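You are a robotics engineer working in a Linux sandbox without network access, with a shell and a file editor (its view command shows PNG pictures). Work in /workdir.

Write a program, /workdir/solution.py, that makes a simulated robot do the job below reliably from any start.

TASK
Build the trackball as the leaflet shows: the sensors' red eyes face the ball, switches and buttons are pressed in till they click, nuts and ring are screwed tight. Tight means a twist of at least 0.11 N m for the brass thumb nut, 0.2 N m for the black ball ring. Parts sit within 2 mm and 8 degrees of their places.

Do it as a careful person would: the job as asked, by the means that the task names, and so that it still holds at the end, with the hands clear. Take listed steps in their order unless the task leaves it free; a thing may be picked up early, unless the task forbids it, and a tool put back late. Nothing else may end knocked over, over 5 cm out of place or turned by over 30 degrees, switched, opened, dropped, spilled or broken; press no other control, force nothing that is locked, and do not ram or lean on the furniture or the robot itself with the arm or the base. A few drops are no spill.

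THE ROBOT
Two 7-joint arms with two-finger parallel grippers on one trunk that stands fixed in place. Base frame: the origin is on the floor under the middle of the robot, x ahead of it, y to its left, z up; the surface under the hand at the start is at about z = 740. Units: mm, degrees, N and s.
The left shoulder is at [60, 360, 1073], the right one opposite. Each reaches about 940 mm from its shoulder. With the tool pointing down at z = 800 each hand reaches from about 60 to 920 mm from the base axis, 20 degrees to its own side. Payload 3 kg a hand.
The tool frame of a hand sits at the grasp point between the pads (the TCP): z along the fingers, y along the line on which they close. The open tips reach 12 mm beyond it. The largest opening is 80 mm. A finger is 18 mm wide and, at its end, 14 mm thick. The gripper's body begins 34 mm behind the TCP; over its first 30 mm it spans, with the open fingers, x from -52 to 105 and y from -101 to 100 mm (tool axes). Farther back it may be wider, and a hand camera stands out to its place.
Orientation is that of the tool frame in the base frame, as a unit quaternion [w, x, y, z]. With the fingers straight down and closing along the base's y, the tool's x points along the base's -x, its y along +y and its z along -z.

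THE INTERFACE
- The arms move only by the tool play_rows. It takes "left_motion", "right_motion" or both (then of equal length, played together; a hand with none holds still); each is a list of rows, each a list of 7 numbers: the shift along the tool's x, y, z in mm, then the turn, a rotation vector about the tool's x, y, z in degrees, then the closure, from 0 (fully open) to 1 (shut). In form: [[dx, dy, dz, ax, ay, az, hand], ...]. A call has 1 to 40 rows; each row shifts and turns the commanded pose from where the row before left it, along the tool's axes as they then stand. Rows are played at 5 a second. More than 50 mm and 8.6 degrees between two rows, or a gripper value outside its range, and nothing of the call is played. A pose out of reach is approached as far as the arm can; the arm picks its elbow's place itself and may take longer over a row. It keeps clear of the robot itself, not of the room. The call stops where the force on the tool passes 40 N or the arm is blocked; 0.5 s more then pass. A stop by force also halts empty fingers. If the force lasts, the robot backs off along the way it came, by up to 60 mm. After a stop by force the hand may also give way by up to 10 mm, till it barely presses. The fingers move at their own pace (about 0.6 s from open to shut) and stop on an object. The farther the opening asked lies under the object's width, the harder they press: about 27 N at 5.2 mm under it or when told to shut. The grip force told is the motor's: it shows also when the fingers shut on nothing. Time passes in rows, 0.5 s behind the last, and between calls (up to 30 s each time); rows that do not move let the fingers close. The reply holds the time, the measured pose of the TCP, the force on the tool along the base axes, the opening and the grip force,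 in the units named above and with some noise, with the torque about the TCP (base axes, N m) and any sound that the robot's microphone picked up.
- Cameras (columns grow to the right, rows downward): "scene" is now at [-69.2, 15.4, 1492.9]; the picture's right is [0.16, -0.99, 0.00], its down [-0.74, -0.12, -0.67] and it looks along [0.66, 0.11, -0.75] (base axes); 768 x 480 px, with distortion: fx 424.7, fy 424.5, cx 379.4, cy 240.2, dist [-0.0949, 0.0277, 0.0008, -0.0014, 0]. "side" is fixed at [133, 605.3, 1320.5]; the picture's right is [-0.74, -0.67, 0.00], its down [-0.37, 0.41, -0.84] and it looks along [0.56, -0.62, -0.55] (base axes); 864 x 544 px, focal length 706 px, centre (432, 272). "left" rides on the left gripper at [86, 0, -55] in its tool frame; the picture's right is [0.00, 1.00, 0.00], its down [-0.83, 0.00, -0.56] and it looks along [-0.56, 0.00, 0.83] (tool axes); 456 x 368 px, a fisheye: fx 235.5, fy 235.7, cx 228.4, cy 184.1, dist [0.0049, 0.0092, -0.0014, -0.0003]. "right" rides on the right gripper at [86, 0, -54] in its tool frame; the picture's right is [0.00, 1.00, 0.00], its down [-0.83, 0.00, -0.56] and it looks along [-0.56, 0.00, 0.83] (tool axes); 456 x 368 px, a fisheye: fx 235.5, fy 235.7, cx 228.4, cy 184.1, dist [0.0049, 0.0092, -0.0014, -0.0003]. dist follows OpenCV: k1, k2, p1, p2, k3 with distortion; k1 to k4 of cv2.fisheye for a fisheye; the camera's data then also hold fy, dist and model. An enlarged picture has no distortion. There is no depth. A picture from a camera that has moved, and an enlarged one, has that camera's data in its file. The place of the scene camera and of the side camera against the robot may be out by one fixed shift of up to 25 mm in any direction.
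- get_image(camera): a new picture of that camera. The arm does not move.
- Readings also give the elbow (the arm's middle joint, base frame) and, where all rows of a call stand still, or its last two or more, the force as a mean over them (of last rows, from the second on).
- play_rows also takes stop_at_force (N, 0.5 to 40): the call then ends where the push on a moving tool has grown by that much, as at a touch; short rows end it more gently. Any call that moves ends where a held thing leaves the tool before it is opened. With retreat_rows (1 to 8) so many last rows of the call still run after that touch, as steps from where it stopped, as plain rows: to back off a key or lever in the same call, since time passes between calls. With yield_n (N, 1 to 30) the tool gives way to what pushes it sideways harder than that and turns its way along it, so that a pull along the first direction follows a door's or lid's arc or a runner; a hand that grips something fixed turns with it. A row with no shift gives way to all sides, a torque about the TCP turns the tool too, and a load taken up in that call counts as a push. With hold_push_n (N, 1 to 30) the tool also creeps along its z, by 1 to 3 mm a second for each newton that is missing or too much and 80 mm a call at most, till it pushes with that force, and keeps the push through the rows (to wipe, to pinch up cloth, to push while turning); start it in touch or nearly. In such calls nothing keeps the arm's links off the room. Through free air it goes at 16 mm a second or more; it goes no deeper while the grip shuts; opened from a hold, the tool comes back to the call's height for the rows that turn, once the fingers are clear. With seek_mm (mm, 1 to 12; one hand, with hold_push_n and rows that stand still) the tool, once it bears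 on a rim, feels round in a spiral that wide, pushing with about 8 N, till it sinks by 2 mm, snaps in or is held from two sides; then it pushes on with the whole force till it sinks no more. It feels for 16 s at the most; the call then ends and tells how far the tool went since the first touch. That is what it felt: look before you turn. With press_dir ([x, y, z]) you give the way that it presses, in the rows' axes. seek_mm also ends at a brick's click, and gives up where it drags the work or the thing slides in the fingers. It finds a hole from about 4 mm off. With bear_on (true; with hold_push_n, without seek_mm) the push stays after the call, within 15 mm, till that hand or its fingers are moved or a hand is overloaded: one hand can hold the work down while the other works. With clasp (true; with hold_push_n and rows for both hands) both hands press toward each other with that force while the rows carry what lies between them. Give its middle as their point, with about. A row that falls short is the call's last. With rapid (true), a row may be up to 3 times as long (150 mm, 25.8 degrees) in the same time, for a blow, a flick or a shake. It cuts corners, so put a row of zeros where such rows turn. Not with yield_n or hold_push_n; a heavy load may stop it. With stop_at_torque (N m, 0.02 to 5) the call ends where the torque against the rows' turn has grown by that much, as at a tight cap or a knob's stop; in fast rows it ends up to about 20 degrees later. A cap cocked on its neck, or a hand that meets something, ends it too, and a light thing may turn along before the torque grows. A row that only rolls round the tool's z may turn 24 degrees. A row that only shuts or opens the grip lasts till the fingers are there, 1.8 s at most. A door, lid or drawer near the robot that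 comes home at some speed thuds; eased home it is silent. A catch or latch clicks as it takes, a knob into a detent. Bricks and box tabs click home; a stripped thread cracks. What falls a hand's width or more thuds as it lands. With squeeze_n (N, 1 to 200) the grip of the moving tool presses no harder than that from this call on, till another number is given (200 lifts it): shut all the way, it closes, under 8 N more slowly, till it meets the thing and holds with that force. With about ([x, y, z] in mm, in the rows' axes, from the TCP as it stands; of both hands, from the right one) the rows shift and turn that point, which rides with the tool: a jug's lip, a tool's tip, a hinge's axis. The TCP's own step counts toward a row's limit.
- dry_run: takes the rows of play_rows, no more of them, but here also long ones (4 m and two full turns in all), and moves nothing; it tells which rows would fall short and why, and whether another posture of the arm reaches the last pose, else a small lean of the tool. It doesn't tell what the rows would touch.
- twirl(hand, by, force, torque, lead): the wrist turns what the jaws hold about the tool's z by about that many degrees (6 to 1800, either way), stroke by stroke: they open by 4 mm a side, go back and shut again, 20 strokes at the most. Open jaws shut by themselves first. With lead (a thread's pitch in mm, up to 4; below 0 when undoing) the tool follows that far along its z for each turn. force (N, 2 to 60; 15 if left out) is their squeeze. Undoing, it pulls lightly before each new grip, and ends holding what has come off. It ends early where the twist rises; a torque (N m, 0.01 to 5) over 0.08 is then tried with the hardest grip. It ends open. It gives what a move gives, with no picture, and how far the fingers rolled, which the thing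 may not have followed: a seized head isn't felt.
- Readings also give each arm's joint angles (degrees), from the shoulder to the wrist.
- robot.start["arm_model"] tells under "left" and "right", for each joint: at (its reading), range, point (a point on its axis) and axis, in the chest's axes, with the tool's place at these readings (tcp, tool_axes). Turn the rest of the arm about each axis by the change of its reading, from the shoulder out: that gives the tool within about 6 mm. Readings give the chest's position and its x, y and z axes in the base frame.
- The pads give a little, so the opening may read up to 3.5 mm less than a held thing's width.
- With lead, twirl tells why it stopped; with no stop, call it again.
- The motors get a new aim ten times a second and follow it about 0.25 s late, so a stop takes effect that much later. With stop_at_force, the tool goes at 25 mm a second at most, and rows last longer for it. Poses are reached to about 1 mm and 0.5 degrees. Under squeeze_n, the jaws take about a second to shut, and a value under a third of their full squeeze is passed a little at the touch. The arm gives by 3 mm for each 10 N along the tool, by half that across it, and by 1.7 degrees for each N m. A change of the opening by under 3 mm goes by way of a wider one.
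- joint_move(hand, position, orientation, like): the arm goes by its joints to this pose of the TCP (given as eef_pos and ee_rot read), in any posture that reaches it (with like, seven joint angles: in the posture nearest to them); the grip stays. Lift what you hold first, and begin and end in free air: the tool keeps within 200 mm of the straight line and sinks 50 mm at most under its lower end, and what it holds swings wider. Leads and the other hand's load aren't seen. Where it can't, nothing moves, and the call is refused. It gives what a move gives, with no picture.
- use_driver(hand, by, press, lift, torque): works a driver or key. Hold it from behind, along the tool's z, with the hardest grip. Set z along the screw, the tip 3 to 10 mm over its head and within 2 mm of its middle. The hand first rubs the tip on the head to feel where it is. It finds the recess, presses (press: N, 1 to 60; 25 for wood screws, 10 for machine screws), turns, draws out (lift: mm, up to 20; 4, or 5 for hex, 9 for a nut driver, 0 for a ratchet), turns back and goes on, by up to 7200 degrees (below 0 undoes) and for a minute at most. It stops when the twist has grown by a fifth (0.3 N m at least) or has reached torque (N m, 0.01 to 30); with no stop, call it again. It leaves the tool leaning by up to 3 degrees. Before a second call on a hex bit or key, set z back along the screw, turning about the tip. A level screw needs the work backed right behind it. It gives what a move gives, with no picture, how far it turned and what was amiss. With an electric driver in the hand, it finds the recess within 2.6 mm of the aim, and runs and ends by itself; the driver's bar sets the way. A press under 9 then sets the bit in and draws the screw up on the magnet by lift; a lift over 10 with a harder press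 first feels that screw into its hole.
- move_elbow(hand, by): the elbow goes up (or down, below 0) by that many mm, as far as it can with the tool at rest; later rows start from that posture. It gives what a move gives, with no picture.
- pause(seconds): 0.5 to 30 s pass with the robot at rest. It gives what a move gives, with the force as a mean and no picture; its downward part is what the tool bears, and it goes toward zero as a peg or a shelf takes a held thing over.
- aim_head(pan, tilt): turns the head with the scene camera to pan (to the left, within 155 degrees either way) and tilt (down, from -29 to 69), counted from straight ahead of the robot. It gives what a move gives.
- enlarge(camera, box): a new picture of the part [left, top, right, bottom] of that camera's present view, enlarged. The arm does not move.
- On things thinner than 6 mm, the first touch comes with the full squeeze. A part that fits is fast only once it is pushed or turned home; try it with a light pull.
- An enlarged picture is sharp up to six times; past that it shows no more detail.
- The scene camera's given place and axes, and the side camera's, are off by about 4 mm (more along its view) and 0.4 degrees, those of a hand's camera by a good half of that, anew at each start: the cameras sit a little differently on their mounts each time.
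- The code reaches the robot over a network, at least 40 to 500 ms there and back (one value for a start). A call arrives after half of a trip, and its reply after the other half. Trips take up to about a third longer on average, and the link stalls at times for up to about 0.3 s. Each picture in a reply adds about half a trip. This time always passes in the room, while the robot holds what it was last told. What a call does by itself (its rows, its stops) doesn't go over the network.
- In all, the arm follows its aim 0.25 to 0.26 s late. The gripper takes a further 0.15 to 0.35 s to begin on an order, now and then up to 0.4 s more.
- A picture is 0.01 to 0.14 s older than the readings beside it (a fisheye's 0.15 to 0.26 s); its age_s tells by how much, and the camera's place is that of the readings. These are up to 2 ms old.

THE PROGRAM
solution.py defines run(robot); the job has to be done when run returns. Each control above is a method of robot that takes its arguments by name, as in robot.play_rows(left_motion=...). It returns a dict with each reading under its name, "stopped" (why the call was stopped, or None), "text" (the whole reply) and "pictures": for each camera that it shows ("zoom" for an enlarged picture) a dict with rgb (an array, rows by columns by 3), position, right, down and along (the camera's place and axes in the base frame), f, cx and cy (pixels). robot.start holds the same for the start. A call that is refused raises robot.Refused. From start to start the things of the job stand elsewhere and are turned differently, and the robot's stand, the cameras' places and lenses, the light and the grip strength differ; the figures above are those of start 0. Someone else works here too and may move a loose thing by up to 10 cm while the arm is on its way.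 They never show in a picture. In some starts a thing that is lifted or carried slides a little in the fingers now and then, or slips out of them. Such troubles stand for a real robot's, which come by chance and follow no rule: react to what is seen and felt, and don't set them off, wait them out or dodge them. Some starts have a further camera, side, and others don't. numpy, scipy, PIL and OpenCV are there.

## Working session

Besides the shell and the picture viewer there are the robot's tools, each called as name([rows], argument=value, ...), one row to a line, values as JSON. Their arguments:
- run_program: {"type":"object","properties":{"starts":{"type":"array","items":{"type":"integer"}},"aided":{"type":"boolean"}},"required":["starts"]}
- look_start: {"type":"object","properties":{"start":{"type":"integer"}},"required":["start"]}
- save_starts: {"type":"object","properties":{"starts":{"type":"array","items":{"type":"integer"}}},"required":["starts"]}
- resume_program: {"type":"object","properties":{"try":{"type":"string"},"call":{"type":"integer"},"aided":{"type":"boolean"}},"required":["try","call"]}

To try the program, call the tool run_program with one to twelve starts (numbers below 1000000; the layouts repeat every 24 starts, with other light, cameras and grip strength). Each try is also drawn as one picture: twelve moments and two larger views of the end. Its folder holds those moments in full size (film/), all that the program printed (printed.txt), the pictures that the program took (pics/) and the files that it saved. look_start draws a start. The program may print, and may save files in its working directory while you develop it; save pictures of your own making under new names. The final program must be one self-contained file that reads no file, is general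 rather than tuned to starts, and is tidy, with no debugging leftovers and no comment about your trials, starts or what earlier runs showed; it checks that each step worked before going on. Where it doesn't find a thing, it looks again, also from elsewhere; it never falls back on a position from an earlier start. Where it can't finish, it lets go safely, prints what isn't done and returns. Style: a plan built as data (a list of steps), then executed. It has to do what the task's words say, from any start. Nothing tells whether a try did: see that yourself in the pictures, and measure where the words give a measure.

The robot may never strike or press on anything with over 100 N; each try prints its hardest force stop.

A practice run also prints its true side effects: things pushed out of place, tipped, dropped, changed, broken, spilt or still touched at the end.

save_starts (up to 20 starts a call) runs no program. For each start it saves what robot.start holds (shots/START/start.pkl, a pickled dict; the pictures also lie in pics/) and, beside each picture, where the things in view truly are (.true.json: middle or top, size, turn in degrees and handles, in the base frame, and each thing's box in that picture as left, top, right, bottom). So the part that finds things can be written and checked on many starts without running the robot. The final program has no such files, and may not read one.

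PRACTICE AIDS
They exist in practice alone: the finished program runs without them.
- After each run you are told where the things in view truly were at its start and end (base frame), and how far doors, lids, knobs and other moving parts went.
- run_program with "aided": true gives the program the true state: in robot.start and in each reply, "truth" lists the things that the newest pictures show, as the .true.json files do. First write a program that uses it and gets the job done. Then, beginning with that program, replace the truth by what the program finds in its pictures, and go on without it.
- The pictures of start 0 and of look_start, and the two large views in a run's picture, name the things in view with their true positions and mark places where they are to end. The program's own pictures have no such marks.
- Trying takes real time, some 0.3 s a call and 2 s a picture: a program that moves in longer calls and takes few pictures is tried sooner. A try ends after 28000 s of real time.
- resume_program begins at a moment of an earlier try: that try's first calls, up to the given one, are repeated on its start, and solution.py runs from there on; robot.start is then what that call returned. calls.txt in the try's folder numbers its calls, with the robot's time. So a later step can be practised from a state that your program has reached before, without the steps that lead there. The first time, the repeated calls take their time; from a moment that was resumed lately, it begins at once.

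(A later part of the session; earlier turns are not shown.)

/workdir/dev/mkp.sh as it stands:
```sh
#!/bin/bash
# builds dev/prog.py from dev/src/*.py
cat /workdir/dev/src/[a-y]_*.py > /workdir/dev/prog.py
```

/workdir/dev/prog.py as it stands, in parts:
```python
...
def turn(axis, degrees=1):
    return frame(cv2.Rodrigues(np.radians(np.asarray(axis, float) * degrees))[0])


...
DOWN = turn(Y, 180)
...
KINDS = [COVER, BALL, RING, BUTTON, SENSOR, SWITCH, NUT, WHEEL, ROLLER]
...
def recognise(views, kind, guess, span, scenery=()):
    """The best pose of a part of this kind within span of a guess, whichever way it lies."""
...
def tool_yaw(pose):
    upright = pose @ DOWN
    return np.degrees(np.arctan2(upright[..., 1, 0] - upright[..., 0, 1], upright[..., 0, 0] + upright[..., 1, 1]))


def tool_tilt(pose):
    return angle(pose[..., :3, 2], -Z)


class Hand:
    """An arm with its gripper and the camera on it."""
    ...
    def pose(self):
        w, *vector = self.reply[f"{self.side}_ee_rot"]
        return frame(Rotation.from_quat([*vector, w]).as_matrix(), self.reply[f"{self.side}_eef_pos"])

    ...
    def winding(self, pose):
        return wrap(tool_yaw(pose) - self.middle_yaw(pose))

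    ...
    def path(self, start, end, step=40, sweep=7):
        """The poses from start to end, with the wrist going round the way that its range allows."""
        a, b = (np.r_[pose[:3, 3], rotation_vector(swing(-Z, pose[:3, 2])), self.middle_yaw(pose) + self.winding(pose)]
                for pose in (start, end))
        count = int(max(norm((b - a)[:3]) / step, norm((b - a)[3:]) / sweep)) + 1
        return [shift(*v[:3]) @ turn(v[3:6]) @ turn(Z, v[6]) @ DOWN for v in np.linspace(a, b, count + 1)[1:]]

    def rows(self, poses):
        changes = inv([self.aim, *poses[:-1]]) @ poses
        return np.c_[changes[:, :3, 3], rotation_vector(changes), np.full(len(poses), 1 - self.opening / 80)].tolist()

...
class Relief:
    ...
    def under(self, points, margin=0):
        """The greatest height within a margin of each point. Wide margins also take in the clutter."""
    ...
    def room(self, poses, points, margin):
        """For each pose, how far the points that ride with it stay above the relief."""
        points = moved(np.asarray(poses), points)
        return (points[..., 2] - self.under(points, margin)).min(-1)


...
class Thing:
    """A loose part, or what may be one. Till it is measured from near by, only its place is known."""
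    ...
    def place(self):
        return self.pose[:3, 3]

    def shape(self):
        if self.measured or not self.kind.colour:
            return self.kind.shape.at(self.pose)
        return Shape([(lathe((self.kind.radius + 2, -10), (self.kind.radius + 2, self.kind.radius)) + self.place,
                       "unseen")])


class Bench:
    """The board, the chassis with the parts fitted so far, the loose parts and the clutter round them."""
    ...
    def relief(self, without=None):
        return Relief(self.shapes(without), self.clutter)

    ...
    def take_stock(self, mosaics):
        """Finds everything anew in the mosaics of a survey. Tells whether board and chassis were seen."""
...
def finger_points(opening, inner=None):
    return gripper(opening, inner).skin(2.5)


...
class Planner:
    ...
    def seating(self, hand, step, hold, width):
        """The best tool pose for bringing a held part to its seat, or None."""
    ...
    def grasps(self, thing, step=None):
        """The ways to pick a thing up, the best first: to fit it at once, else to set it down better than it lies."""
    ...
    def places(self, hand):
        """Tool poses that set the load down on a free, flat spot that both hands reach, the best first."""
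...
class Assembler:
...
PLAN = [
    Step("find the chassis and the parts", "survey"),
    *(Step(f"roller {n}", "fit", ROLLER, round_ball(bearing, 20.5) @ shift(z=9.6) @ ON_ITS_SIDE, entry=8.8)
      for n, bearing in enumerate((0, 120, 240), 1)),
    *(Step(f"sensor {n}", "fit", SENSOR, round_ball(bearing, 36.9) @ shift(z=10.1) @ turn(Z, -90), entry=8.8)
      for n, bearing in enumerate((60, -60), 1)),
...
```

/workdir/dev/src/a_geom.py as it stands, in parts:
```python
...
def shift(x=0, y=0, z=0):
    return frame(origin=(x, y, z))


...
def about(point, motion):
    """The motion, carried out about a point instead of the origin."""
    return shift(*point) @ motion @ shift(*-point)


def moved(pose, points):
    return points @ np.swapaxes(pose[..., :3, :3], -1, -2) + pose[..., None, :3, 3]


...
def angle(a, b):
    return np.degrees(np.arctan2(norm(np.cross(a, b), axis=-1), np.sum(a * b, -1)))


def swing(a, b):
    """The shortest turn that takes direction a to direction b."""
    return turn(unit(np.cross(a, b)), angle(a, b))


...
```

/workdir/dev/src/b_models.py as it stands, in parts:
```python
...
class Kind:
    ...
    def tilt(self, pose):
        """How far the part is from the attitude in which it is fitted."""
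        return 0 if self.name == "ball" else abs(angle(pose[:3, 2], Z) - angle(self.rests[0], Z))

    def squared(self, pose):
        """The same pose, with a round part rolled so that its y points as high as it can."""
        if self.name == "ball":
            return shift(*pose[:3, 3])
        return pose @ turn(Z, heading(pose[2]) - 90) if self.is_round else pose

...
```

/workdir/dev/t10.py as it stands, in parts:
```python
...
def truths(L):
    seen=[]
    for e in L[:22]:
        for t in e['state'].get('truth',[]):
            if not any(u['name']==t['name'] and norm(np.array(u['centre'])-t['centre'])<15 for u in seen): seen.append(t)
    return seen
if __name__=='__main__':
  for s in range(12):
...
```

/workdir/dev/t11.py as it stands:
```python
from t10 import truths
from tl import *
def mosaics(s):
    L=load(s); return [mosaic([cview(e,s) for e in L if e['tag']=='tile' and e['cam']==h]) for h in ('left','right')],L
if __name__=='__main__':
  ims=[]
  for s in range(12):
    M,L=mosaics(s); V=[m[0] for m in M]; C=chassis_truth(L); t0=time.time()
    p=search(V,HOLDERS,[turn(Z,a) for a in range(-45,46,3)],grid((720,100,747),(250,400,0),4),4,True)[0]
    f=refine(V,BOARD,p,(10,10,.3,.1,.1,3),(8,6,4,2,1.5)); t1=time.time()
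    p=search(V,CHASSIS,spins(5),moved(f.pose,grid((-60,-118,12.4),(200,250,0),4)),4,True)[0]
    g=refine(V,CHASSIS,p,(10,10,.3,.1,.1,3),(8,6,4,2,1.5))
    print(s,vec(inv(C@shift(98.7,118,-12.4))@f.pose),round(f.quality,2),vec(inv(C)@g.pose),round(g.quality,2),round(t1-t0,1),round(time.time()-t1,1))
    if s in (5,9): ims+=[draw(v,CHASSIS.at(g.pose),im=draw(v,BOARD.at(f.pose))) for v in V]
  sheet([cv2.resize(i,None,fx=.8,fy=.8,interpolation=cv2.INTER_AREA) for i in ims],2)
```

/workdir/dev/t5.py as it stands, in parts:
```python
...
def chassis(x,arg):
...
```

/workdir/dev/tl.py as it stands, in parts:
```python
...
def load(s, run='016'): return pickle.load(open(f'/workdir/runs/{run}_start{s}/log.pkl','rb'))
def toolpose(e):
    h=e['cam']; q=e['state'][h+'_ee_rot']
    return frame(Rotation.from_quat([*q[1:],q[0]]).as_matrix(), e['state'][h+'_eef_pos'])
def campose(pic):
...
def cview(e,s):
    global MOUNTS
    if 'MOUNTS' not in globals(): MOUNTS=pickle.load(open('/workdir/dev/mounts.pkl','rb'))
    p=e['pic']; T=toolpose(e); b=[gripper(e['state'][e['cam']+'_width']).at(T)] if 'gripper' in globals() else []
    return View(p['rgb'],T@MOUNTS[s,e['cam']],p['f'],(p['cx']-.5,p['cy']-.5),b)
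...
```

```bash
cd /workdir/dev; bash mkp.sh; cat > t14.py <<'EOF'
# builds benches with measured parts -> benches.pkl (poses only)
from t11 import *
out={}
K={k.name:k for k in KINDS}
for s in range(12):
    M,L=mosaics(s); b=Bench(); b.take_stock(M); T=truths(L); things=[]
    meas=[]
    for i,e in enumerate(L):
        if e['tag'].endswith('0') and e['tag'][:-1] in K and i+2<len(L):
            k=K[e['tag'][:-1]]; V=[cview(q,s) for q in L[i:i+2]]; t=e['part']
            f=recognise(V,k,np.array(t['centre'])+((0,0,11) if k.name=='cover' else 0),12); meas.append((k.name,k.squared(f.pose)))
    for th in b.loose:
        m=[p for n,p in meas if n==th.kind.name and norm((p[:3,3]-th.place)[:2])<14]
        things.append((th.kind.name,m[0] if m else th.pose,bool(m),th.score,th.pose))
    out[s]=dict(board=b.board,chassis=b.chassis,clutter=b.clutter,things=things)
    print(s,sum(t[2] for t in things),[t[0] for t in things if not t[2]])
pickle.dump(out,open('benches.pkl','wb'))
EOF
time python3 t14.py
```

```text
0 15 ['roller']
1 15 ['roller']
2 15 ['roller']
3 15 ['roller']
4 15 ['roller']
5 15 ['roller']
6 15 ['roller']
7 15 ['roller']
8 15 ['roller']
9 15 ['roller']
10 15 ['roller']
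11 15 ['roller']
real	4m28.152s
user	4m5.250s
sys	0m1.225s
```

```bash
cd /workdir/dev; cat > t15.py <<'EOF'
from tl import *
K={k.name:k for k in KINDS}
B=pickle.load(open('benches.pkl','rb'))
import glob
START=pickle.load(open(sorted(glob.glob('/workdir/shots/*/start.pkl'))[0],'rb'))
class R:
    start=START
def setup(s):
    a=Assembler(R); b=a.bench; d=B[s]; b.board,b.chassis,b.clutter=d['board'],d['chassis'],d['clutter']
    b.loose=[Thing(K[n],K[n].squared(p),sc,True) for n,p,m,sc,_ in d['things']]
    for h in a.hands: h.aim=shift(420,420*h.sign,960)@DOWN; h.opening=60
    return a
def put(h,pose,width=None):
    q=Rotation.from_matrix(pose[:3,:3]).as_quat(); h.reply=dict(h.reply); h.reply[h.side+'_ee_rot']=[q[3],*q[:3]]; h.reply[h.side+'_eef_pos']=pose[:3,3]; h.aim=pose
    if width is not None: h.reply[h.side+'_width']=width
def main(s):
    a=setup(s); b=a.bench; P=a.planner; print('== start',s,b.chassis[:3,3])
    for step in PLAN:
        if step.action!='fit': continue
        seat=(b.chassis@step.seat)[:3,3]
        th=min([t for t in b.loose if t.kind is step.kind],key=lambda t:norm(t.place-seat)); line=f'{step.name:12s} {th.place.round()} tilt {th.kind.tilt(th.pose):.0f}'
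        for n in range(5):
            t0=time.time(); G=P.grasps(th,step); dt=time.time()-t0
            if not G or G[0].cost>=1000: line+=f' NO GRASP {len(G)}'; break
            g=G[0]; h=g.hand
            line+=f' | {h.side[0]} c{g.cost:.0f} tilt{tool_tilt(g.pose):.0f} w{h.winding(g.pose):.0f} op{g.opening} {"D" if g.direct else "-"} {dt:.1f}s'
            put(h,g.pose,g.width-1); b.loose.remove(th); h.load=th; h.hold=inv(g.pose)@th.pose; h.opening=0
            if g.direct:
                p=P.seating(h,step,h.hold,h.width)
                if p is None: line+=' NO SEATING'
                else: line+=f' seat w{h.winding(p):.0f} yaw{tool_yaw(p):.0f} room{b.relief().room([p],finger_points(round(g.width+step.slack),round(g.width)),0)[0]:.1f}/{b.relief().room([p],finger_points(round(g.width+step.slack),round(g.width)),2)[0]:.1f}'; put(h,shift(z=50)@p,g.width+6); h.load=None; break
            t0=time.time(); pl=P.places(h); dt=time.time()-t0
            if not pl: line+=' NO PLACE'; b.loose.append(th); break
            put(h,pl[0]); th.pose=th.kind.squared(pl[0]@h.hold); b.loose.append(th); h.load=None
            line+=f' -> {th.place.round()} tool{tool_tilt(pl[0]):.0f} part{th.kind.tilt(th.pose):.0f} {dt:.1f}s'
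            # settle
            up=min([*th.kind.rests],key=lambda u:angle(th.pose[:3,:3]@u,Z)); th.pose=about(th.place,swing(th.pose[:3,:3]@up,Z))@th.pose; th.pose[2,3]+=b.relief(th).under(th.place)-moved(th.pose,th.kind.shape.points)[:,2].min()
        if th in b.loose: b.loose.remove(th)
        b.seated[step]=step.seat; print(line)
        for o in a.hands:
            if o is not h: put(o,shift(420,420*o.sign,960)@DOWN)
if __name__=='__main__':
    for s in map(int,sys.argv[1:]): main(s)
EOF
ls ../shots | head -3; time python3 t15.py 0
```

```text
0
1
10
== start 0 [633.71  18.6  759.37]
roller 1     [664. 138. 759.] tilt 0 | l c18 tilt0 w-25 op26 D 0.6s seat w-16 yaw-90 room5.0/5.0
roller 2     [617. 138. 759.] tilt 0 | l c14 tilt0 w-23 op26 D 0.5s seat w-76 yaw-150 room5.0/-1.5
roller 3     [570. 139. 759.] tilt 0 | l c15 tilt0 w-21 op26 D 0.5s seat w46 yaw-30 room5.0/-1.5
sensor 1     [ 745. -107.  757.] tilt 0 | r c5 tilt0 w-25 op24 D 1.6s seat w71 yaw150 room-0.5/-4.5
sensor 2     [ 644. -209.  758.] tilt 1 | r c4 tilt1 w26 op34 D 1.8s seat w46 yaw120 room5.3/2.6
scroll wheel [732. 138. 763.] tilt 0 | l c5 tilt0 w63 op25 D 0.9s seat w77 yaw0 room2.8/2.8
switch 1     [495. 189. 749.] tilt 1 | l c2 tilt1 w77 op26 D 2.2s seat w-15 yaw-90 room3.0/3.0
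switch 2     [704. 339. 749.] tilt 1 | l c7 tilt1 w-4 op26 D 2.4s seat w-10 yaw-90 room3.0/3.0
cover        [ 603. -110.  773.] tilt 0 | l c3 tilt0 w-96 op46 D 0.9s seat w77 yaw0 room3.4/2.6
thumb nut 1  [566. 180. 756.] tilt 0 | l c3 tilt0 w131 op34 D 1.7s seat w139 yaw60 room13.1/12.3
thumb nut 2  [741. -11. 757.] tilt 0 | l c3 tilt0 w83 op34 D 1.5s seat w145 yaw75 room13.1/13.1
thumb nut 3  [ 593. -210.  756.] tilt 0 | r c6 tilt0 w26 op34 D 1.8s seat w137 yaw-150 room13.1/10.9
ball         [792. 194. 769.] tilt 0 | l c5 tilt0 w43 op60 D 1.6s seat w45 yaw-30 room1.9/1.9
ball ring    [ 760. -166.  753.] tilt 1 | r c5 tilt1 w-23 op74 D 1.3s seat w118 yaw-165 room3.3/3.3
button 1     [397. 170. 749.] tilt 0 | l c3 tilt0 w32 op44 D 1.7s seat w0 yaw-75 room2.8/2.7
button 2     [498. 286. 749.] tilt 0 | l c4 tilt0 w55 op44 D 1.6s seat w35 yaw-45 room2.8/2.7
real	0m25.914s
user	0m24.591s
sys	0m1.048s
```

```bash
cd /workdir/dev; cat xlib.py | head -150; for f in e7 e8; do echo "--- $f"; cat $f.py; done
```

```text
import numpy as np, cv2, pickle
from scipy.spatial.transform import Rotation as Rot
np.set_printoptions(precision=2, suppress=True, linewidth=200)
R0 = np.diag([-1.0, 1.0, -1.0])
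def Rz(d): return Rot.from_euler('z', d, degrees=True).as_matrix()
def Ry(d): return Rot.from_euler('y', d, degrees=True).as_matrix()
def Rx(d): return Rot.from_euler('x', d, degrees=True).as_matrix()
def q2R(q): return Rot.from_quat([q[1], q[2], q[3], q[0]]).as_matrix()
def project(pic, P):
    P = np.atleast_2d(P) - pic['position']
    x, y, z = P @ pic['right'], P @ pic['down'], P @ pic['along']
    fy = pic.get('fy', pic['f']); m = pic.get('model')
    if m == 'fisheye':
        r = np.hypot(x, y); th = np.arctan2(r, z); k = pic['dist']
        d = th * (1 + k[0]*th**2 + k[1]*th**4 + k[2]*th**6 + k[3]*th**8) / np.maximum(r, 1e-9)
        u, v = x*d, y*d
    else:
        u, v = x/z, y/z
        if m == 'radial':
            k1, k2, p1, p2, k3 = pic['dist']; r2 = u*u+v*v; g = 1+k1*r2+k2*r2*r2+k3*r2**3
            u, v = u*g+2*p1*u*v+p2*(r2+2*u*u), v*g+p1*(r2+2*v*v)+2*p2*u*v
    return np.stack([pic['f']*u+pic['cx'], fy*v+pic['cy']], -1)
class X:
    def __init__(s, robot):
        s.r = robot; s.last = robot.start; s.grip = {'left': 0.0, 'right': 0.0}; s.log = []
    def pose(s, h): return np.array(s.last[h+'_eef_pos'], float), q2R(s.last[h+'_ee_rot'])
    def call(s, name, **k):
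        r = getattr(s.r, name)(**k)
        if 'left_eef_pos' in r or 'right_eef_pos' in r: s.last = {**s.last, **r}
        return r
    def rows(s, h, p, R, step=40, astep=8, grip=None):
        p0, Ra = s.pose(h); p = np.array(p, float)
        rv = Rot.from_matrix(Ra.T @ R).as_rotvec(degrees=True)
        n = max(1, int(np.ceil(max(np.linalg.norm(p-p0)/step, np.linalg.norm(rv)/astep))))
        g = s.grip[h] if grip is None else grip
        out = []; Rc = Ra
        for i in range(n):
            out.append([*map(float, Rc.T @ (p-p0)/n), *map(float, rv/n), g]); Rc = Rc @ Rot.from_rotvec(rv/n, degrees=True).as_matrix()
        return out
    def go(s, h, p, R, step=40, astep=8, grip=None, **k):
        rows = s.rows(h, p, R, step, astep, grip)
        if grip is not None: s.grip[h] = grip
        for i in range(0, len(rows), 40):
            r = s.call('play_rows', **{h+'_motion': rows[i:i+40]}, **k)
            if r['stopped']: print('STOP', r['stopped']); break
        p1, R1 = s.pose(h)
        s.err = (p1-p, Rot.from_matrix(R.T@R1).as_rotvec(degrees=True))
        return r
    def img(s, cam, tag=''):
        r = s.call('get_image', camera=cam); pic = r['pictures'][cam]; s.keep(cam, pic, tag); return pic
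    def keep(s, cam, pic, tag):
        s.log.append(dict(cam=cam, pic=pic, tag=tag, state={k: v for k, v in s.last.items() if k not in ('pictures', 'text', 'arm_model')}))
    def zoom(s, cam, pic, P, half, tag=''):
        u, v = project(pic, P)[0]; H, W = pic['rgb'].shape[:2]; hv = half*H/W
        u = np.clip(u, half, W-half); v = np.clip(v, hv, H-hv)
        r = s.call('enlarge', camera=cam, box=[int(u-half), int(v-hv), int(u+half), int(v+hv)])
        z = r['pictures']['zoom']; s.keep(cam, z, tag); return z
    def save(s): pickle.dump(s.log, open('log.pkl', 'wb'))
def look_pose(P, dist, yaw, pitch):
    """tool pose whose camera looks at P; pitch = lean of the tool about its y (0: fingers down; 34: camera looks straight down)"""
    R = Rz(yaw) @ Ry(pitch) @ R0
    a = R @ np.array([-0.563, 0, 0.8265]); c = np.array(P, float) - dist*a
    return c - R @ np.array([86, 0, -54.5]), R
def ypr(yaw, pitch=0, roll=0): return Rz(yaw) @ Ry(pitch) @ Rx(roll) @ R0
def look_pos(P, dist, yaw, pitch, roll=0):
    R = ypr(yaw, pitch, roll)
    return np.array(P, float) - dist*(R @ np.array([-0.563, 0, 0.8265])) - R @ np.array([86, 0, -54.5])
class Y(X):
    def angles(s, h):
        p, R = s.pose(h); a = Rot.from_matrix(R @ R0).as_euler('ZYX', degrees=True)
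        sg = 1 if h == 'left' else -1
        guess = sg*s.last[h+'_joint angles'][6] + np.degrees(np.arctan2(p[1]-sg*360, p[0]-60))
        a[0] += 360*np.round((guess-a[0])/360); return a
    def mv(s, h, p, a, step=40, astep=8, grip=None, still=0, **k):
        p0, Rc = s.pose(h); a0 = s.angles(h); p = np.array(p, float); a = np.array(list(a)+[0]*(3-len(a)), float)
        n = max(1, int(np.ceil(max(np.linalg.norm(p-p0)/step, np.linalg.norm(a-a0)/astep))))
        if grip is not None: s.grip[h] = grip
        rows = []
        for i in range(1, n+1):
            Rn = ypr(*(a0+(a-a0)*i/n))
            rows.append([*map(float, Rc.T@(p-p0)/n), *map(float, Rot.from_matrix(Rc.T@Rn).as_rotvec(degrees=True)), s.grip[h]]); Rc = Rn
        rows += [[0]*6+[s.grip[h]]]*still
        for i in range(0, len(rows), 40):
            r = s.call('play_rows', **{h+'_motion': rows[i:i+40]}, **k)
            if r['stopped']: print('STOP', r['stopped']); break
        p1, R1 = s.pose(h)
        s.err = np.r_[p1-p, Rot.from_matrix(R1@ypr(*a).T).as_rotvec(degrees=True)]
        return r
class Z(Y):
    def __init__(s, robot):
        super().__init__(robot); s.cmd = {}
        for h in ('left', 'right'):
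            s.cmd[h] = (s.pose(h)[0], s.angles(h))
            s.grip[h] = 1.0 if s.last[h+'_grasp_force'] > 3 else float(np.clip(1-s.last[h+'_width']/80, 0, 1))
    def sync(s, h, gain=1):
        p, a = s.pose(h)[0], s.angles(h); p0, a0 = s.cmd[h]
        s.cmd[h] = (p0+gain*(p-p0), a0+gain*(a-a0))
    def mv(s, h, p, a, step=40, astep=8, width=None, still=0, **k):
        p0, a0 = s.cmd[h]; Rc = ypr(*a0); p = np.array(p, float); a = np.array(list(a)+[0]*(3-len(a)), float)
        n = max(1, int(np.ceil(max(np.linalg.norm(p-p0)/step, np.linalg.norm(a-a0)/astep))))
        if width is not None: s.grip[h] = 1-width/80
        rows = []
        for i in range(1, n+1):
            Rn = ypr(*(a0+(a-a0)*i/n))
            rows.append([*map(float, Rc.T@(p-p0)/n), *map(float, Rot.from_matrix(Rc.T@Rn).as_rotvec(degrees=True)), s.grip[h]]); Rc = Rn
        rows += [[0]*6+[s.grip[h]]]*still
        for i in range(0, len(rows), 40):
            r = s.call('play_rows', **{h+'_motion': rows[i:i+40]}, **k)
            if r['stopped']: break
        s.cmd[h] = (p, a); p1 = s.pose(h)[0]; s.err = np.r_[p1-p, s.angles(h)-a]
        s.sync(h, 1 if r['stopped'] or abs(s.err).max() > 1.2 else 0.3)
        if r['stopped'] and 'torque' not in r['stopped']: print('   STOP', r['stopped'][:60])
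        return r
    def show(s, h, tag, r=None):
        l = s.last; extra = ''
        if r is not None: extra = ' | '.join(x for x in r['text'].split('\n') if not x.startswith(('left', 'right', 'chest', 'head', 'time', 'truth')))
        print(f"{tag}: t{l['time']} p{l[h+'_eef_pos']} a{s.angles(h).round(1)} F{l[h+'_force']} T{l[h+'_torque']} w{l[h+'_width']} g{l[h+'_grasp_force']} {extra}")
    def fingers(s, h, width, n=1, **k):
        s.grip[h] = 1-width/80; return s.call('play_rows', **{h+'_motion': [[0]*6+[s.grip[h]]]*n}, **k)
    def rel(s, h, d, **k): return s.mv(h, s.cmd[h][0]+d, s.cmd[h][1], **k)
    def snap(s, h, P, half, tag):
        p, R = s.pose(h); A = R@np.array([[0, 1, 0], [-.8265, 0, -.563], [-.563, 0, .8265]]).T
        pic = dict(position=p+R@[85.5, 0, -54.3], right=A[:, 0], down=A[:, 1], along=A[:, 2], f=235.5, cx=228.4, cy=184.1, model='fisheye', dist=[0.0049, 0.0092, -0.0014, -0.0003], rgb=np.zeros((368, 456, 1)))
        return s.zoom(h, pic, P, half, tag)
    def pick(s, h, P, yaw, deep, width, tag, hover=50):
        P = np.array(P, float)+[0, 0, deep]
        s.mv(h, P+[0, 0, hover], [yaw], width=width, still=1); s.snap(h, P-[0, 0, deep], 60, tag+'_pre')
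        s.mv(h, P+[0, 0, 15], [yaw]); r = s.mv(h, P, [yaw], step=5, stop_at_force=8); s.show(h, tag+' down', r)
        r = s.fingers(h, 0); s.show(h, tag+' shut', r)
        s.rel(h, [0, 0, 15], step=8); s.rel(h, [0, 0, 50], still=1); s.snap(h, s.pose(h)[0]-[0, 0, deep], 60, tag+'_held')
    def insert(s, h, P, yaw, deep, tag, over=2, force=8, hover=16):
        P = np.array(P, float)+[0, 0, deep]
        s.mv(h, P+[0, 0, 60], [yaw]); s.mv(h, P+[0, 0, hover], [yaw], still=1); s.snap(h, P-[0, 0, deep-hover/2], 70, tag+'_over'); print('   hover err', s.err)
        r = s.mv(h, P-[0, 0, over], [yaw], step=2, stop_at_force=force); s.show(h, f'{tag} in (aim z {P[2]:.1f})', r)
    def leave(s, h, width, P, tag):
        r = s.fingers(h, width); s.show(h, tag+' open', r); s.rel(h, [0, 0, 15], step=8); s.rel(h, [0, 0, 45], still=1); s.snap(h, P, 70, tag+'_done')
B = np.array([633.3, 20.2, 759.4])
def polar(r, a): return np.array([26+r*np.cos(np.radians(a)), r*np.sin(np.radians(a)), 0])
--- e7
def run(robot):
    x = Z(robot); h = 'right'
    top = 25.5
    for i, (P, uv) in enumerate([([593, -210, 756], (-67, 0)), ([741, -11, 756], (66, -38))]):
        x.pick(h, P, 0, 11.5, 32, f'nut{i}')
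        T = B+[*uv, top+9]
        x.insert(h, T, 0, 11.5, f'nut{i}', force=5, over=0)
        if i == 0:
            for j in range(5):
                r = x.call('twirl', hand=h, by=360, force=15, torque=0.14, lead=1.0); x.show(h, 'twirl', r); x.sync(h)
                x.snap(h, T, 50, 'tw')
                if 'twist' in r['text'] and j > 1 and r['stopped']: break
        else:
            r = x.call('twirl', hand=h, by=1800, force=15, torque=0.14, lead=1.0); x.show(h, 'twirl', r); x.sync(h)
        x.grip[h] = 1-x.last[h+'_width']/80
        x.leave(h, 30, T, f'nut{i}')
    x.save()
--- e8
def full(r): print('   >>', r['stopped'], '||', ' | '.join(x for x in r['text'].split('\n') if not x.startswith(('left_', 'right_', 'chest', 'head', 'truth'))), '|| keys', [k for k in r if not k.startswith(('left_', 'right_'))])
def run(robot):
    x = Z(robot); h = 'right'
    top = 25.5
    x.grip[h] = 1-28/80
    T = B+[66, -38, top+9]
    for j in range(3):
        r = x.call('twirl', hand=h, by=1800, force=15, torque=0.14, lead=0.8); x.show(h, 'twirl', r); full(r); x.sync(h)
        if r['stopped'] or 'twist' in r['text']: break
    x.grip[h] = 1-x.last[h+'_width']/80
    x.leave(h, 30, T, 'nut1')
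    T = B+[-68, -1, top+10]
    x.mv(h, T+[0, 0, 60], [0]); x.mv(h, T+[0, 0, 11.5], [0], step=10, stop_at_force=8)
    for j in range(2):
        r = x.call('twirl', hand=h, by=720, force=15, torque=0.14, lead=0.8); x.show(h, 'twirl', r); full(r); x.sync(h)
        if r['stopped'] or 'twist' in r['text']: break
    x.grip[h] = 1-x.last[h+'_width']/80
    x.leave(h, 30, T, 'nut0')
    x.save()
```

```bash
cd /workdir/dev; (python3 t15.py 1 2 3 4 5 > o1.txt 2>&1 &) ; python3 t15.py 6 7 8 9 10 11 > o2.txt 2>&1; sleep 5; cat o1.txt o2.txt | grep -E "==|NO|->|c[2-9][0-9] |c[0-9]{3}|Error|line"
```

```text
== start 1 [632.97  18.79 759.38]
== start 2 [633.09  19.62 759.38]
switch 2     [762. 184. 755.] tilt 1 | l c107 tilt1 w85 op36 - 2.1s -> [457. 170. 748.] tool0 part0 0.4s | l c2 tilt0 w-4 op26 D 3.4s seat w-10 yaw-90 room3.0/3.0
thumb nut 1  [490.  -9. 749.] tilt 90 | l c156 tilt36 w75 op34 - 1.0s -> [457.  -5. 749.] tool50 part4 0.4s | l c0 tilt0 w-17 op34 D 1.7s seat w139 yaw60 room13.1/12.6
== start 3 [632.47 -81.13 759.38]
sensor 2     [500.  23. 749.] tilt 90 | l c296 tilt0 w-95 op24 - 1.6s -> [457. -57. 749.] tool0 part90 0.4s | l c156 tilt48 w-88 op24 - 2.0s -> [432. -57. 751.] tool34 part8 0.5s | l c0 tilt0 w-117 op24 D 2.8s seat w-68 yaw-150 room-0.6/-4.5
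thumb nut 1  [799. -53. 756.] tilt 0 | r c108 tilt6 w-64 op34 - 1.4s -> [457. -57. 749.] tool6 part0 0.6s | r c0 tilt0 w-124 op34 D 1.7s seat w136 yaw-150 room13.1/13.1
== start 4 [632.03  20.09 759.4 ]
roller 2     [616. 138. 758.] tilt 0 | l c20 tilt0 w-23 op26 D 0.4s seat w-76 yaw-150 room5.0/5.0
switch 1     [674. 180. 755.] tilt 1 | l c20 tilt1 w98 op20 D 2.6s seat w-15 yaw-90 room3.0/3.0
thumb nut 2  [783.  25. 755.] tilt 0 | l c107 tilt6 w75 op34 - 1.6s -> [ 656. -104.  756.] tool6 part0 0.5s | l c0 tilt0 w138 op34 D 1.7s seat w145 yaw75 room13.1/13.1
== start 5 [631.16 -78.37 759.41]
roller 1     [664.  38. 759.] tilt 0 | l c26 tilt0 w-17 op26 D 0.4s seat w-10 yaw-90 room6.1/6.1
roller 2     [616.  38. 759.] tilt 0 | l c20 tilt0 w-15 op26 D 0.4s seat w-69 yaw-150 room5.0/5.0
sensor 1     [805. -47. 757.] tilt 1 | l c132 tilt31 w47 op18 - 1.3s -> [529. 122. 757.] tool30 part0 0.5s | l c0 tilt0 w-48 op24 D 2.8s seat w-132 yaw150 room-0.5/-1.6
sensor 2     [ 806. -150.  757.] tilt 0 | r c131 tilt24 w-38 op34 - 1.6s -> [ 456. -129.  750.] tool24 part0 0.4s | r c0 tilt0 w-135 op34 D 2.7s seat w-127 yaw-60 room5.3/2.6
switch 2     [660. 233. 748.] tilt 1 | l c23 tilt1 w-82 op20 D 2.0s seat w-4 yaw-90 room3.0/3.0
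== start 6 [633.16 -78.46 759.41]
thumb nut 2  [805. -95. 756.] tilt 1 | r c115 tilt6 w-67 op34 - 1.7s -> [457. -78. 749.] tool6 part0 0.4s | r c0 tilt0 w-137 op34 D 1.6s seat w138 yaw-150 room13.1/13.1
thumb nut 3  [799.  85. 756.] tilt 0 | l c118 tilt6 w48 op28 - 1.4s -> [457.  97. 749.] tool6 part0 0.4s | r c3 tilt0 w133 op34 D 2.0s seat w144 yaw-150 room13.1/13.1
== start 7 [632.96 121.28 759.42]
button 1     [502. 218. 754.] tilt 90 | l c155 tilt48 w-119 op44 - 1.4s -> [407. 172. 750.] tool34 part8 0.5s | l c0 tilt0 w-121 op44 D 1.9s seat w-69 yaw-135 room2.8/2.7
== start 8 [631.92 -80.07 759.41]
sensor 2     [ 502. -131.  744.] tilt 90 | r c178 tilt48 w78 op28 - 1.3s -> [ 431. -105.  751.] tool34 part8 0.4s | r c0 tilt0 w146 op34 D 3.4s seat w-127 yaw-60 room5.3/2.6
switch 1     [530. -98. 755.] tilt 0 | r c142 tilt0 w-60 op38 - 2.1s -> [ 456. -105.  748.] tool0 part0 0.4s | r c1 tilt0 w-123 op26 D 2.7s seat w15 yaw90 room3.0/3.0
== start 9 [682.94 120.83 759.41]
sensor 1     [784.  18. 757.] tilt 0 | l c105 tilt6 w13 op24 - 1.4s -> [508.  21. 750.] tool6 part0 0.4s | l c0 tilt0 w-38 op24 D 2.0s seat w32 yaw-30 room-0.7/-1.7
thumb nut 1  [834.  99. 756.] tilt 1 | l c114 tilt18 w-123 op34 - 1.5s -> [708.  -4. 756.] tool18 part0 0.4s | l c0 tilt0 w-47 op34 D 1.9s seat w143 yaw75 room9.0/8.4
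thumb nut 2  [ 688. -116.  756.] tilt 0 | r c107 tilt0 w21 op34 - 1.8s -> [683. -79. 756.] tool0 part0 0.4s | l c4 tilt0 w149 op34 D 1.7s seat w136 yaw75 room13.1/13.1
ball ring    [800. -76. 752.] tilt 1 | r c130 tilt18 w-116 op74 - 1.7s -> [708. -54. 752.] tool18 part0 0.4s | l c2 tilt0 w145 op74 D 1.4s seat w140 yaw75 room3.3/3.2
button 1     [555. 118. 754.] tilt 72 | l c125 tilt24 w70 op44 - 1.1s -> [482.  96. 749.] tool48 part0 0.8s | l c0 tilt0 w56 op44 D 2.3s seat w-10 yaw-75 room2.8/2.7
== start 10 [633.69 -77.78 759.42]
sensor 1     [796. -43. 758.] tilt 1 | l c138 tilt43 w-145 op24 - 1.4s -> [ 458. -177.  750.] tool42 part0 0.5s | l c0 tilt0 w-36 op24 D 2.0s seat w-132 yaw150 room-0.3/-1.3
switch 2     [513. 214. 749.] tilt 0 | l c111 tilt0 w38 op36 - 2.6s -> [433. 173. 748.] tool0 part0 0.4s | l c2 tilt0 w132 op26 D 2.7s seat w-4 yaw-90 room3.0/3.0
== start 11 [633.4  -79.88 759.39]
switch 1     [ 512. -128.  752.] tilt 23 | r c22 tilt23 w87 op20 D 1.6s seat w15 yaw90 room3.0/3.0
```

```bash
cd /workdir/dev; for f in e4 e5 e6 e9 e10 e11 e12; do echo "--- $f"; cat $f.py; done; grep -h "" ../runs/008_start0/printed.txt | cut -c1-260 | head -40
```

```text
--- e4
def run(robot):
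    x = Y(robot)
    B = np.array([633.5, 20, 760.])
    x.mv('right', [480, -380, 1050], [0])
    x.mv('left', [640, 20, 830], [0], still=2)
    rec = []
    def step(rows, tag, img=False, **k):
        global cmd
        r = x.call('play_rows', left_motion=[list(map(float, w))+[0]*(7-len(w)) for w in rows], **k)
        p, R = x.pose('left'); rec.append((tag, rows, p, R, r['left_joint angles'], r['time']))
        if img:
            r = x.call('enlarge', camera='left', box=[153, 75, 303, 225]); x.keep('left', r['pictures']['zoom'], tag)
    step([[0]], 'z', True)
    for i in range(12): step([[0.25]], 'x+', True)
    for i in range(12): step([[-0.25]], 'x-', True)
    for i in range(8): step([[0, 0.25]], 'y+', True)
    for i in range(8): step([[0, -0.25]], 'y-', True)
    for i in range(10): step([[0, 0, 1]], 'z+', True)
    step([[0, 0, -10]], 'up', True)
    for i in range(3):
        step([[0, 0, -10]], 'up', True); step([[0, 0, 10]], 'down', True)
    for i in range(3):
        step([[0, 0, -10]], 'up'); step([[0, 0, 1]]*10, 'slow', True)
    for i in range(3):
        step([[0, 0, -10]], 'up'); step([[0, 0, 2]]*5, 'saf', True, stop_at_force=5)
    for i in range(3):
        step([[0, 0, -10]], 'up'); step([[0, 0, 2]]*5, 'yield', True, yield_n=3)
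    pickle.dump(rec, open('rec.pkl', 'wb')); x.save()
--- e5
def run(robot):
    x = Z(robot); h = 'left'
    x.mv('right', [480, -380, 1050], [0])
    for i, (X_, ang, yaw) in enumerate([(664, 0, -90), (616, 120, -150), (568, 240, -30)]):
        x.pick(h, [X_, 138.3, 758.7], -90, 7, 24, f'roller{i}')
        T = B+polar(20.5, ang)+[0, 0, 10.5]
        x.insert(h, T, yaw, 7, f'roller{i}'); x.leave(h, 15, T, f'roller{i}')
    x.mv(h, [480, 380, 1050], [0]); h = 'right'
    # sensors: eye direction = truth yaw - 90; grip across the width for the first, across the thickness for the second
    x.pick(h, [644.4, -209.1, 757.3], 85, 9, 32, 'sensor0')      # eye at 85 = tool yaw
    T = B+polar(36.9, -60)+[0, 0, 10.3]
    x.insert(h, T, 120, 9, 'sensor0'); x.leave(h, 23, T, 'sensor0')
    x.pick(h, [745, -107, 757.3], 40, 15, 22, 'sensor1')         # eye at 130 = tool yaw + 90
    T = B+polar(36.9, 60)+[0, 0, 10.3]
    x.insert(h, T, 150, 15, 'sensor1'); x.leave(h, 13, T, 'sensor1')
    x.mv(h, [480, -380, 1050], [0]); h = 'left'
    x.pick(h, [732.4, 138.3, 762.8], 0, 18, 22, 'wheel')
    T = B+[-34, 0, 16]
    x.insert(h, T, 0, 18, 'wheel'); x.leave(h, 15, T, 'wheel')
    for i, (P, yaw, v) in enumerate([([495.5, 189, 748.5], 11, 30), ([704, 339, 748.5], -51, -30)]):
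        x.pick(h, P, yaw, 11, 24, f'switch{i}')
        T = B+[-34, v, 8.5]
        x.insert(h, T, -90, 11, f'switch{i}')
        for j in range(3):
            r = x.rel(h, [0, 0, -2], step=1, stop_at_force=8); x.show(h, 'press', r)
        x.rel(h, [0, 0, 2]); x.leave(h, 16, T, f'switch{i}')
    x.mv(h, look_pos(B, 190, -90, 20), [-90, 20], still=1, width=80); x.snap(h, B, 100, 'all')
    x.save()
--- e6
def run(robot):
    x = Z(robot)
    x.mv('left', [480, 380, 1050], [0]); h = 'right'
    x.pick(h, [644.4, -209.1, 757.3], 85, 15, 32, 'sensor0')
    T = B+polar(36.9, -60)+[0, 0, 10.3]
    x.insert(h, T, 120, 15, 'sensor0'); x.leave(h, 23, T, 'sensor0')
    x.pick(h, [745, -107, 757.3], 40, 16, 22, 'sensor1')
    T = B+polar(36.9, 60)+[0, 0, 10.3]
    x.insert(h, T, 150, 16, 'sensor1'); x.leave(h, 13, T, 'sensor1')
    x.mv(h, [480, -380, 1050], [0]); h = 'left'
    x.pick(h, [732.4, 138.3, 762.8], 0, 18, 22, 'wheel')
    T = B+[-34, 0, 16]
    x.insert(h, T, 0, 18, 'wheel'); x.leave(h, 15, T, 'wheel')
    for i, (P, yaw, v) in enumerate([([495.5, 189, 748.5], 11, 30), ([704, 339, 748.5], -51, -30)]):
        x.pick(h, P, yaw, 11, 24, f'switch{i}')
        T = B+[-34, v, 8.5]
        x.insert(h, T, -90, 11, f'switch{i}', force=15, over=4)
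        x.leave(h, 16, T, f'switch{i}')
    x.mv(h, [480, 380, 1050], [0], width=80); h = 'right'
    C = np.array([603.7, -109.9, 747.0]); A = 178.93
    G = np.array([26, -35.6, 18.5+12])
    x.pick(h, C+Rz(A)@G, A, 0, 44, 'cover')
    x.img(h, 'coverheld')
    x.insert(h, B+G, 0, 0, 'cover', hover=20); x.img(h, 'coverin'); x.leave(h, 40, B, 'cover')
    x.mv(h, look_pos(B, 190, 90, 20), [90, 20], still=1, width=80); x.snap(h, B, 100, 'all')
    x.save()
--- e9
def full(r): print('   >>', r['stopped'], '||', ' | '.join(x for x in r['text'].split('\n') if not x.startswith(('left_', 'right_', 'chest', 'head', 'truth'))))
def run(robot):
    x = Z(robot); B = np.array([632.2, 17.8, 759.4]); Rb = Rz(1)
    x.mv('right', [480, -380, 1050], [0])
    h = 'left'; top = 25.5
    x.mv(h, [566, 180, 900], [0])
    x.pick(h, [566, 180, 756], 0, 11.5, 32, 'nut2')
    T = B+Rb@[66, 38, top+9]
    x.mv(h, T+[0, 0, 80], [50])
    x.insert(h, T, 50, 11.5, 'nut2', force=5, over=0)
    p = x.cmd[h][0].copy()
    for j in range(9):
        x.fingers(h, 0, squeeze_n=15)
        r = x.call('play_rows', left_motion=[[0, 0, 0, 0, 0, 22.5, 1]]*12, stop_at_torque=0.06); x.show(h, f'stroke{j}', r)
        if r['stopped']:
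            x.sync(h); break
        x.cmd[h][1][0] -= 270
        x.fingers(h, 26)
        r = x.call('play_rows', left_motion=[[0, 0, 0, 0, 0, -22.5, 1-26/80]]*12+[[0, 0, .6, 0, 0, 0, 1-26/80]]); x.cmd[h][1][0] += 270; x.cmd[h][0][2] -= .6
    x.fingers(h, 26); x.mv(h, x.cmd[h][0], [50]); x.fingers(h, 0, squeeze_n=200)
    for j in range(14):
        r = x.mv(h, x.cmd[h][0], [x.cmd[h][1][0]-4], astep=2, still=1); t1 = r['left_torque']
        r = x.call('pause', seconds=1.0); x.show(h, f'tq{j} {t1}', r)
        if abs(r['left_torque'][2]) > 0.17: break
    x.leave(h, 30, T, 'nut2')
    x.fingers(h, 60, squeeze_n=200)
    x.mv(h, [792, 195, 860], [0])
    x.pick(h, [792, 195, 769], 0, 6, 64, 'ball')
    C = B+Rb@[26, 0, 0]
    x.insert(h, C+[0, 0, 36], 0, 6, 'ball', force=5, over=4)
    x.leave(h, 52, C+[0, 0, 30], 'ball')
    x.save()
--- e10
def full(r): return ' | '.join(x for x in r['text'].split('\n') if not x.startswith(('left_', 'right_', 'chest', 'head', 'truth', 'time')))[:90]
def truth(x, h, P):
    r = x.call('get_image', camera=h); out = []
    for t in r.get('truth', []):
        if 'nut' in t['name'] and np.linalg.norm(np.array(t['centre'])-P) < 10 or 'chassis' in t['name']: out.append((t['centre'], t['yaw']))
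    return out
def run(robot):
    x = Z(robot); h = 'left'
    T = np.array([697, 57, 793.9])
    x.mv(h, T+[0, 0, 60], [60], width=30); x.mv(h, T+[0, 0, 9], [60], step=10, stop_at_force=8)
    print(truth(x, h, T))
    x.fingers(h, 0, squeeze_n=200)
    for j in range(5):
        r = x.mv(h, x.cmd[h][0], [x.cmd[h][1][0]+(5 if j else -20)], astep=2); print('loosen', r['left_torque'], x.angles(h)[0].round(1), truth(x, h, T))
    for j in range(9):
        r = x.mv(h, x.cmd[h][0], [x.cmd[h][1][0]-5], astep=2); print('tighten', r['left_torque'], x.angles(h)[0].round(1), truth(x, h, T))
    for deep in (14, 11.5, 9, 6.5, 4):
        x.fingers(h, 26); x.mv(h, T+[0, 0, deep], [60], step=4); x.fingers(h, 0); tq = []
        for j in range(10):
            r = x.mv(h, x.cmd[h][0], [x.cmd[h][1][0]-6], astep=6); tq.append(r['left_torque'][2])
        res = []
        for lim in (0.1, 0.12, 0.14, 0.16, 0.18, 0.22):
            x.fingers(h, 26); x.mv(h, T+[0, 0, deep], [60], step=4); x.fingers(h, 0)
            r = x.mv(h, x.cmd[h][0], [30], astep=2, stop_at_torque=lim); res.append((lim, round(60-x.angles(h)[0])))
            if not r['stopped']: break
        print('deep', deep, 'w', r['left_width'], 'mean tq', np.mean(tq).round(3), tq, res, truth(x, h, T))
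--- e11
def full(r): return ' | '.join(x for x in r['text'].split('\n') if not x.startswith(('left_', 'right_', 'chest', 'head', 'truth', 'time')))[:90]
def truth(x, h):
    r = x.call('get_image', camera='side'); out = []
    for t in r.get('truth', []):
        if 'ring' in t['name'] or 'chassis' in t['name']: out.append((t['centre'], t['yaw']))
    return out
def run(robot):
    x = Z(robot); B = np.array([632., 17.6, 759.4]); Rb = Rz(1)
    x.mv('left', [480, 380, 1050], [0]); h = 'right'
    x.mv(h, [760, -166, 900], [0])
    x.pick(h, [760, -166, 752], 0, 8.2, 74, 'ring')
    C = B+Rb@[26, 0, 30.5]
    x.mv(h, C+[0, 0, 80], [200])
    x.insert(h, C, 200, 8.2, 'ring', force=5, over=0, hover=22)
    print(truth(x, h))
    for j in range(6):
        x.fingers(h, 0)
        r = x.call('play_rows', right_motion=[[0, 0, 0, 0, 0, 15, 1]]*18, stop_at_torque=0.1, hold_push_n=5); x.show(h, f'stroke{j}', r); print(truth(x, h))
        x.sync(h)
        if r['stopped']: break
        x.fingers(h, 64); p = x.cmd[h][0].copy(); x.rel(h, [0, 0, 20]); x.mv(h, p+[0, 0, 20], [200]); x.mv(h, p, [200], step=8, stop_at_force=8)
    for tq in (0.15, 0.2, 0.25, 0.3, 0.35):
        x.fingers(h, 62); p = x.cmd[h][0].copy(); x.rel(h, [0, 0, 20]); x.mv(h, p+[0, 0, 20], [20]); x.mv(h, p, [20], step=8, stop_at_force=8); x.fingers(h, 0)
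        r = x.call('play_rows', right_motion=[[0, 0, 0, 0, 0, 3, 1]]*20, stop_at_torque=tq, hold_push_n=12); x.show(h, f'tq{tq}', r); print(truth(x, h)); x.sync(h)
    x.leave(h, 62, C, 'ring')
    x.mv(h, [480, -380, 1050], [0]); h = 'left'
    for i, (P, v) in enumerate([([397, 170, 749], -30), ([498, 286, 749], 30)]):
        x.mv(h, np.array(P)+[0, 0, 120], [0])
        x.pick(h, P, 0, 11.5, 42, f'button{i}')
        T = B+Rb@[-34, v, 25.5+1.4]
        x.insert(h, T, 0, 11.5, f'button{i}', force=15, over=3)
        x.leave(h, 36, T, f'button{i}')
    x.save()
--- e12
def truth(x, h, n):
    r = x.call('get_image', camera='side'); out = []
    for t in r.get('truth', []):
        if n in t['name'] or 'chassis' in t['name']: out.append((t['centre'], t['yaw']))
    return out
def run(robot):
    x = Z(robot); B = np.array([632.3, 17.8, 759.4]); Rb = Rz(0.7); h = 'left'
    for v in (30, -30):
        T = B+Rb@[-34, v, 37+12]
        x.mv(h, T+[0, 0, 30], [0], width=0); x.mv(h, T+[0, 0, 5], [0], step=10)
        for f in (5, 10, 15, 20, 25):
            r = x.mv(h, T-[0, 0, 12], [0], step=2, stop_at_force=f); x.show(h, f'press{f}', r); print(truth(x, h, 'button'))
            if 'snap' in r['text'] and f > 10: break
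        x.rel(h, [0, 0, 30])
    C = B+Rb@[26, 0, 38.7]
    x.mv(h, C+[0, 0, 40], [20], width=66)
    for tq in (0.35, 0.4, 0.45, 0.5, 0.6, 0.8):
        x.mv(h, C+[0, 0, 20], [20]); x.mv(h, C, [20], step=8, stop_at_force=8); x.fingers(h, 0)
        r = x.call('play_rows', left_motion=[[0, 0, 0, 0, 0, 3, 1]]*14, stop_at_torque=tq, hold_push_n=12); x.show(h, f'tq{tq}', r); print(truth(x, h, 'ring')); x.sync(h)
        x.fingers(h, 62); x.rel(h, [0, 0, 20])
sensor0 down: t72.7 p[644.5, -209.8, 771.8] a[85.1 -0.1 -0.1] F[0.2, 0.3, -0.7] T[0.05, 0.02, 0.0] w32.2 g0.0 
sensor0 shut: t74.0 p[644.5, -209.9, 771.8] a[85.1 -0.1 -0.1] F[-0.4, 0.3, -0.2] T[-0.02, 0.02, -0.01] w17.4 g27.2 
   hover err [-0.15 -1.14  0.2  -0.   -0.3   0.17]
   STOP stopped in row 10 (right hand): the force on the tool changed by as much as was asked; the commanded pose now lies on the row's line, as far along as the tool got
sensor0 in (aim z 784.7): t83.3 p[678.2, -12.2, 788.4] a[120.   -0.2   0.1] F[1.2, -0.2, -0.2] T[0.01, -0.02, 0.01] w17.4 g27.3 stopped in row 10 (right hand): the force on the tool changed by as much as was asked; the commanded pose now lies on the row's line
sensor0 open: t84.7 p[678.2, -12.1, 788.3] a[120.   -0.2   0.1] F[-0.1, 1.1, 0.2] T[0.01, 0.0, 0.0] w23.4 g0.1 
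sensor1 down: t93.5 p[746.0, -106.9, 773.0] a[39.8  0.1  0. ] F[0.2, -0.9, -0.2] T[0.0, -0.02, 0.01] w22.3 g0.1 
sensor1 shut: t94.8 p[746.0, -106.9, 773.0] a[40.3  0.1  0. ] F[-1.1, -1.1, 0.1] T[-0.01, 0.0, 0.0] w7.3 g26.9 
   hover err [1.15 0.34 0.3  0.09 0.36 0.02]
   STOP stopped in row 10 (right hand): the force on the tool changed by as much as was asked; the commanded pose now lies on the row's line, as far along as the tool got
sensor1 in (aim z 785.7): t105.5 p[677.7, 53.0, 790.3] a[150.1   0.3   0.1] F[0.6, 0.4, -0.2] T[-0.03, 0.05, 0.06] w7.3 g27.1 stopped in row 10 (right hand): the force on the tool changed by as much as was asked; the commanded pose now lies on the row's line, 
sensor1 open: t107.0 p[677.8, 52.2, 790.2] a[150.1   0.3   0.1] F[0.2, 0.6, -1.5] T[0.0, -0.01, -0.03] w13.1 g0.0 
wheel down: t121.2 p[732.7, 138.3, 780.6] a[-0.1  0.   0. ] F[0.1, 0.2, 0.7] T[0.02, -0.02, 0.02] w21.9 g0.1 
wheel shut: t122.5 p[732.7, 138.2, 780.6] a[0.3 0.  0. ] F[-1.1, -0.8, -0.3] T[0.01, -0.01, -0.02] w8.1 g26.7 
   hover err [ 0.9  -1.4   0.7  -0.23  0.    0.  ]
   STOP stopped in row 10 (left hand): the force on the tool changed by as much as was asked; the commanded pose now lies on the row's line, as far along as the tool got
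wheel in (aim z 793.4): t131.6 p[599.1, 20.1, 793.6] a[0.2 0.  0. ] F[0.1, 0.1, 0.3] T[0.02, 0.0, 0.0] w8.1 g27.2 stopped in row 10 (left hand): the force on the tool changed by as much as was asked; the commanded pose now lies on the row's line, as far along 
wheel open: t133.0 p[599.1, 20.1, 793.6] a[0.2 0.  0. ] F[-0.1, 0.0, 0.2] T[-0.01, -0.01, 0.02] w15.3 g0.1 
switch0 down: t140.8 p[495.9, 188.6, 759.4] a[10.8  0.3  0.4] F[-0.5, -0.1, 0.6] T[0.02, 0.0, 0.02] w24.3 g0.0 
switch0 shut: t142.1 p[495.8, 188.6, 759.4] a[10.8 -0.3  0.3] F[-0.4, 0.3, 1.1] T[0.03, -0.01, 0.01] w9.2 g26.6 
   hover err [ 0.    0.8  -0.8  -0.16  0.16 -0.  ]
switch0 in (aim z 778.9): t152.6 p[599.0, 49.9, 778.3] a[-90.2   0.    0.2] F[-2.3, 0.3, 9.4] T[-0.08, 0.02, 0.01] w9.2 g26.9 heard: snap
switch0 open: t154.8 p[598.9, 49.9, 778.3] a[-90.2  -0.1   0.2] F[0.0, 0.1, 0.7] T[0.02, 0.01, -0.03] w16.2 g0.1 
switch1 down: t163.1 p[703.4, 339.6, 758.9] a[-50.9  -0.3  -0. ] F[0.4, 1.3, -0.1] T[-0.01, 0.02, 0.01] w24.1 g0.0 
switch1 shut: t164.4 p[703.4, 339.7, 758.8] a[-50.9   0.2  -0.5] F[-0.4, 0.1, -0.6] T[-0.02, 0.03, -0.03] w8.9 g27.1 
   hover err [ 1.    0.1  -0.9   0.16 -0.24 -0.08]
   STOP stopped in row 10 (left hand): the force on the tool changed by as much as was asked; the commanded pose now lies on the row's line, as far along as the tool got
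switch1 in (aim z 778.9): t174.8 p[600.3, -10.0, 782.4] a[-89.8   0.1   0.1] F[-0.5, 2.2, 1.8] T[0.01, 0.02, -0.02] w8.9 g26.4 stopped in row 10 (left hand): the force on the tool changed by as much as was asked; the commanded pose now lies on the row's line, 
switch1 open: t176.1 p[600.0, -10.0, 781.3] a[-89.8   0.1   0.1] F[-0.9, 0.0, 0.9] T[-0.03, 0.02, -0.02] w16.2 g0.1 
cover down: t190.6 p[578.8, -73.7, 776.9] a[179.2  -0.1   0. ] F[-0.2, 0.4, 0.7] T[0.0, -0.02, 0.0] w44.2 g0.0 
cover shut: t192.3 p[578.4, -74.2, 776.9] a[179.2   0.3  -0.1] F[0.7, 0.6, -0.4] T[-0.03, 0.07, 0.0] w29.7 g26.7 
   hover err [-0.8  -0.9  -0.5  -0.34  0.    0.23]
cover in (aim z 789.9): t205.4 p[659.0, -16.0, 789.1] a[-0.5 -0.  -0.2] F[0.8, 0.0, 0.6] T[-0.04, -0.12, -0.01] w29.5 g27.0 
cover open: t207.5 p[658.9, -16.1, 789.0] a[-0.5 -0.1 -0.2] F[0.1, 0.5, 0.0] T[-0.01, 0.05, 0.03] w39.4 g0.1 
```

```bash
cd /workdir/dev; cp ../solution.py collect016.py; cat prog.py > ../solution.py; cat >> ../solution.py <<'EOF'

def run(robot):
    h = Hand(robot, "left")
    for goal in (shift(600, 200, 850) @ DOWN, shift(1100, 200, 850) @ DOWN, shift(400, 170, 760) @ turn(Y, -48) @ DOWN, shift(330, 300, 760) @ turn(Y, -50) @ DOWN):
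        r = robot.dry_run(left_motion=h.rows(h.path(h.aim, goal, 80, 20)))
        print({k: v for k, v in r.items()})
EOF
```

```text
(no output)
```

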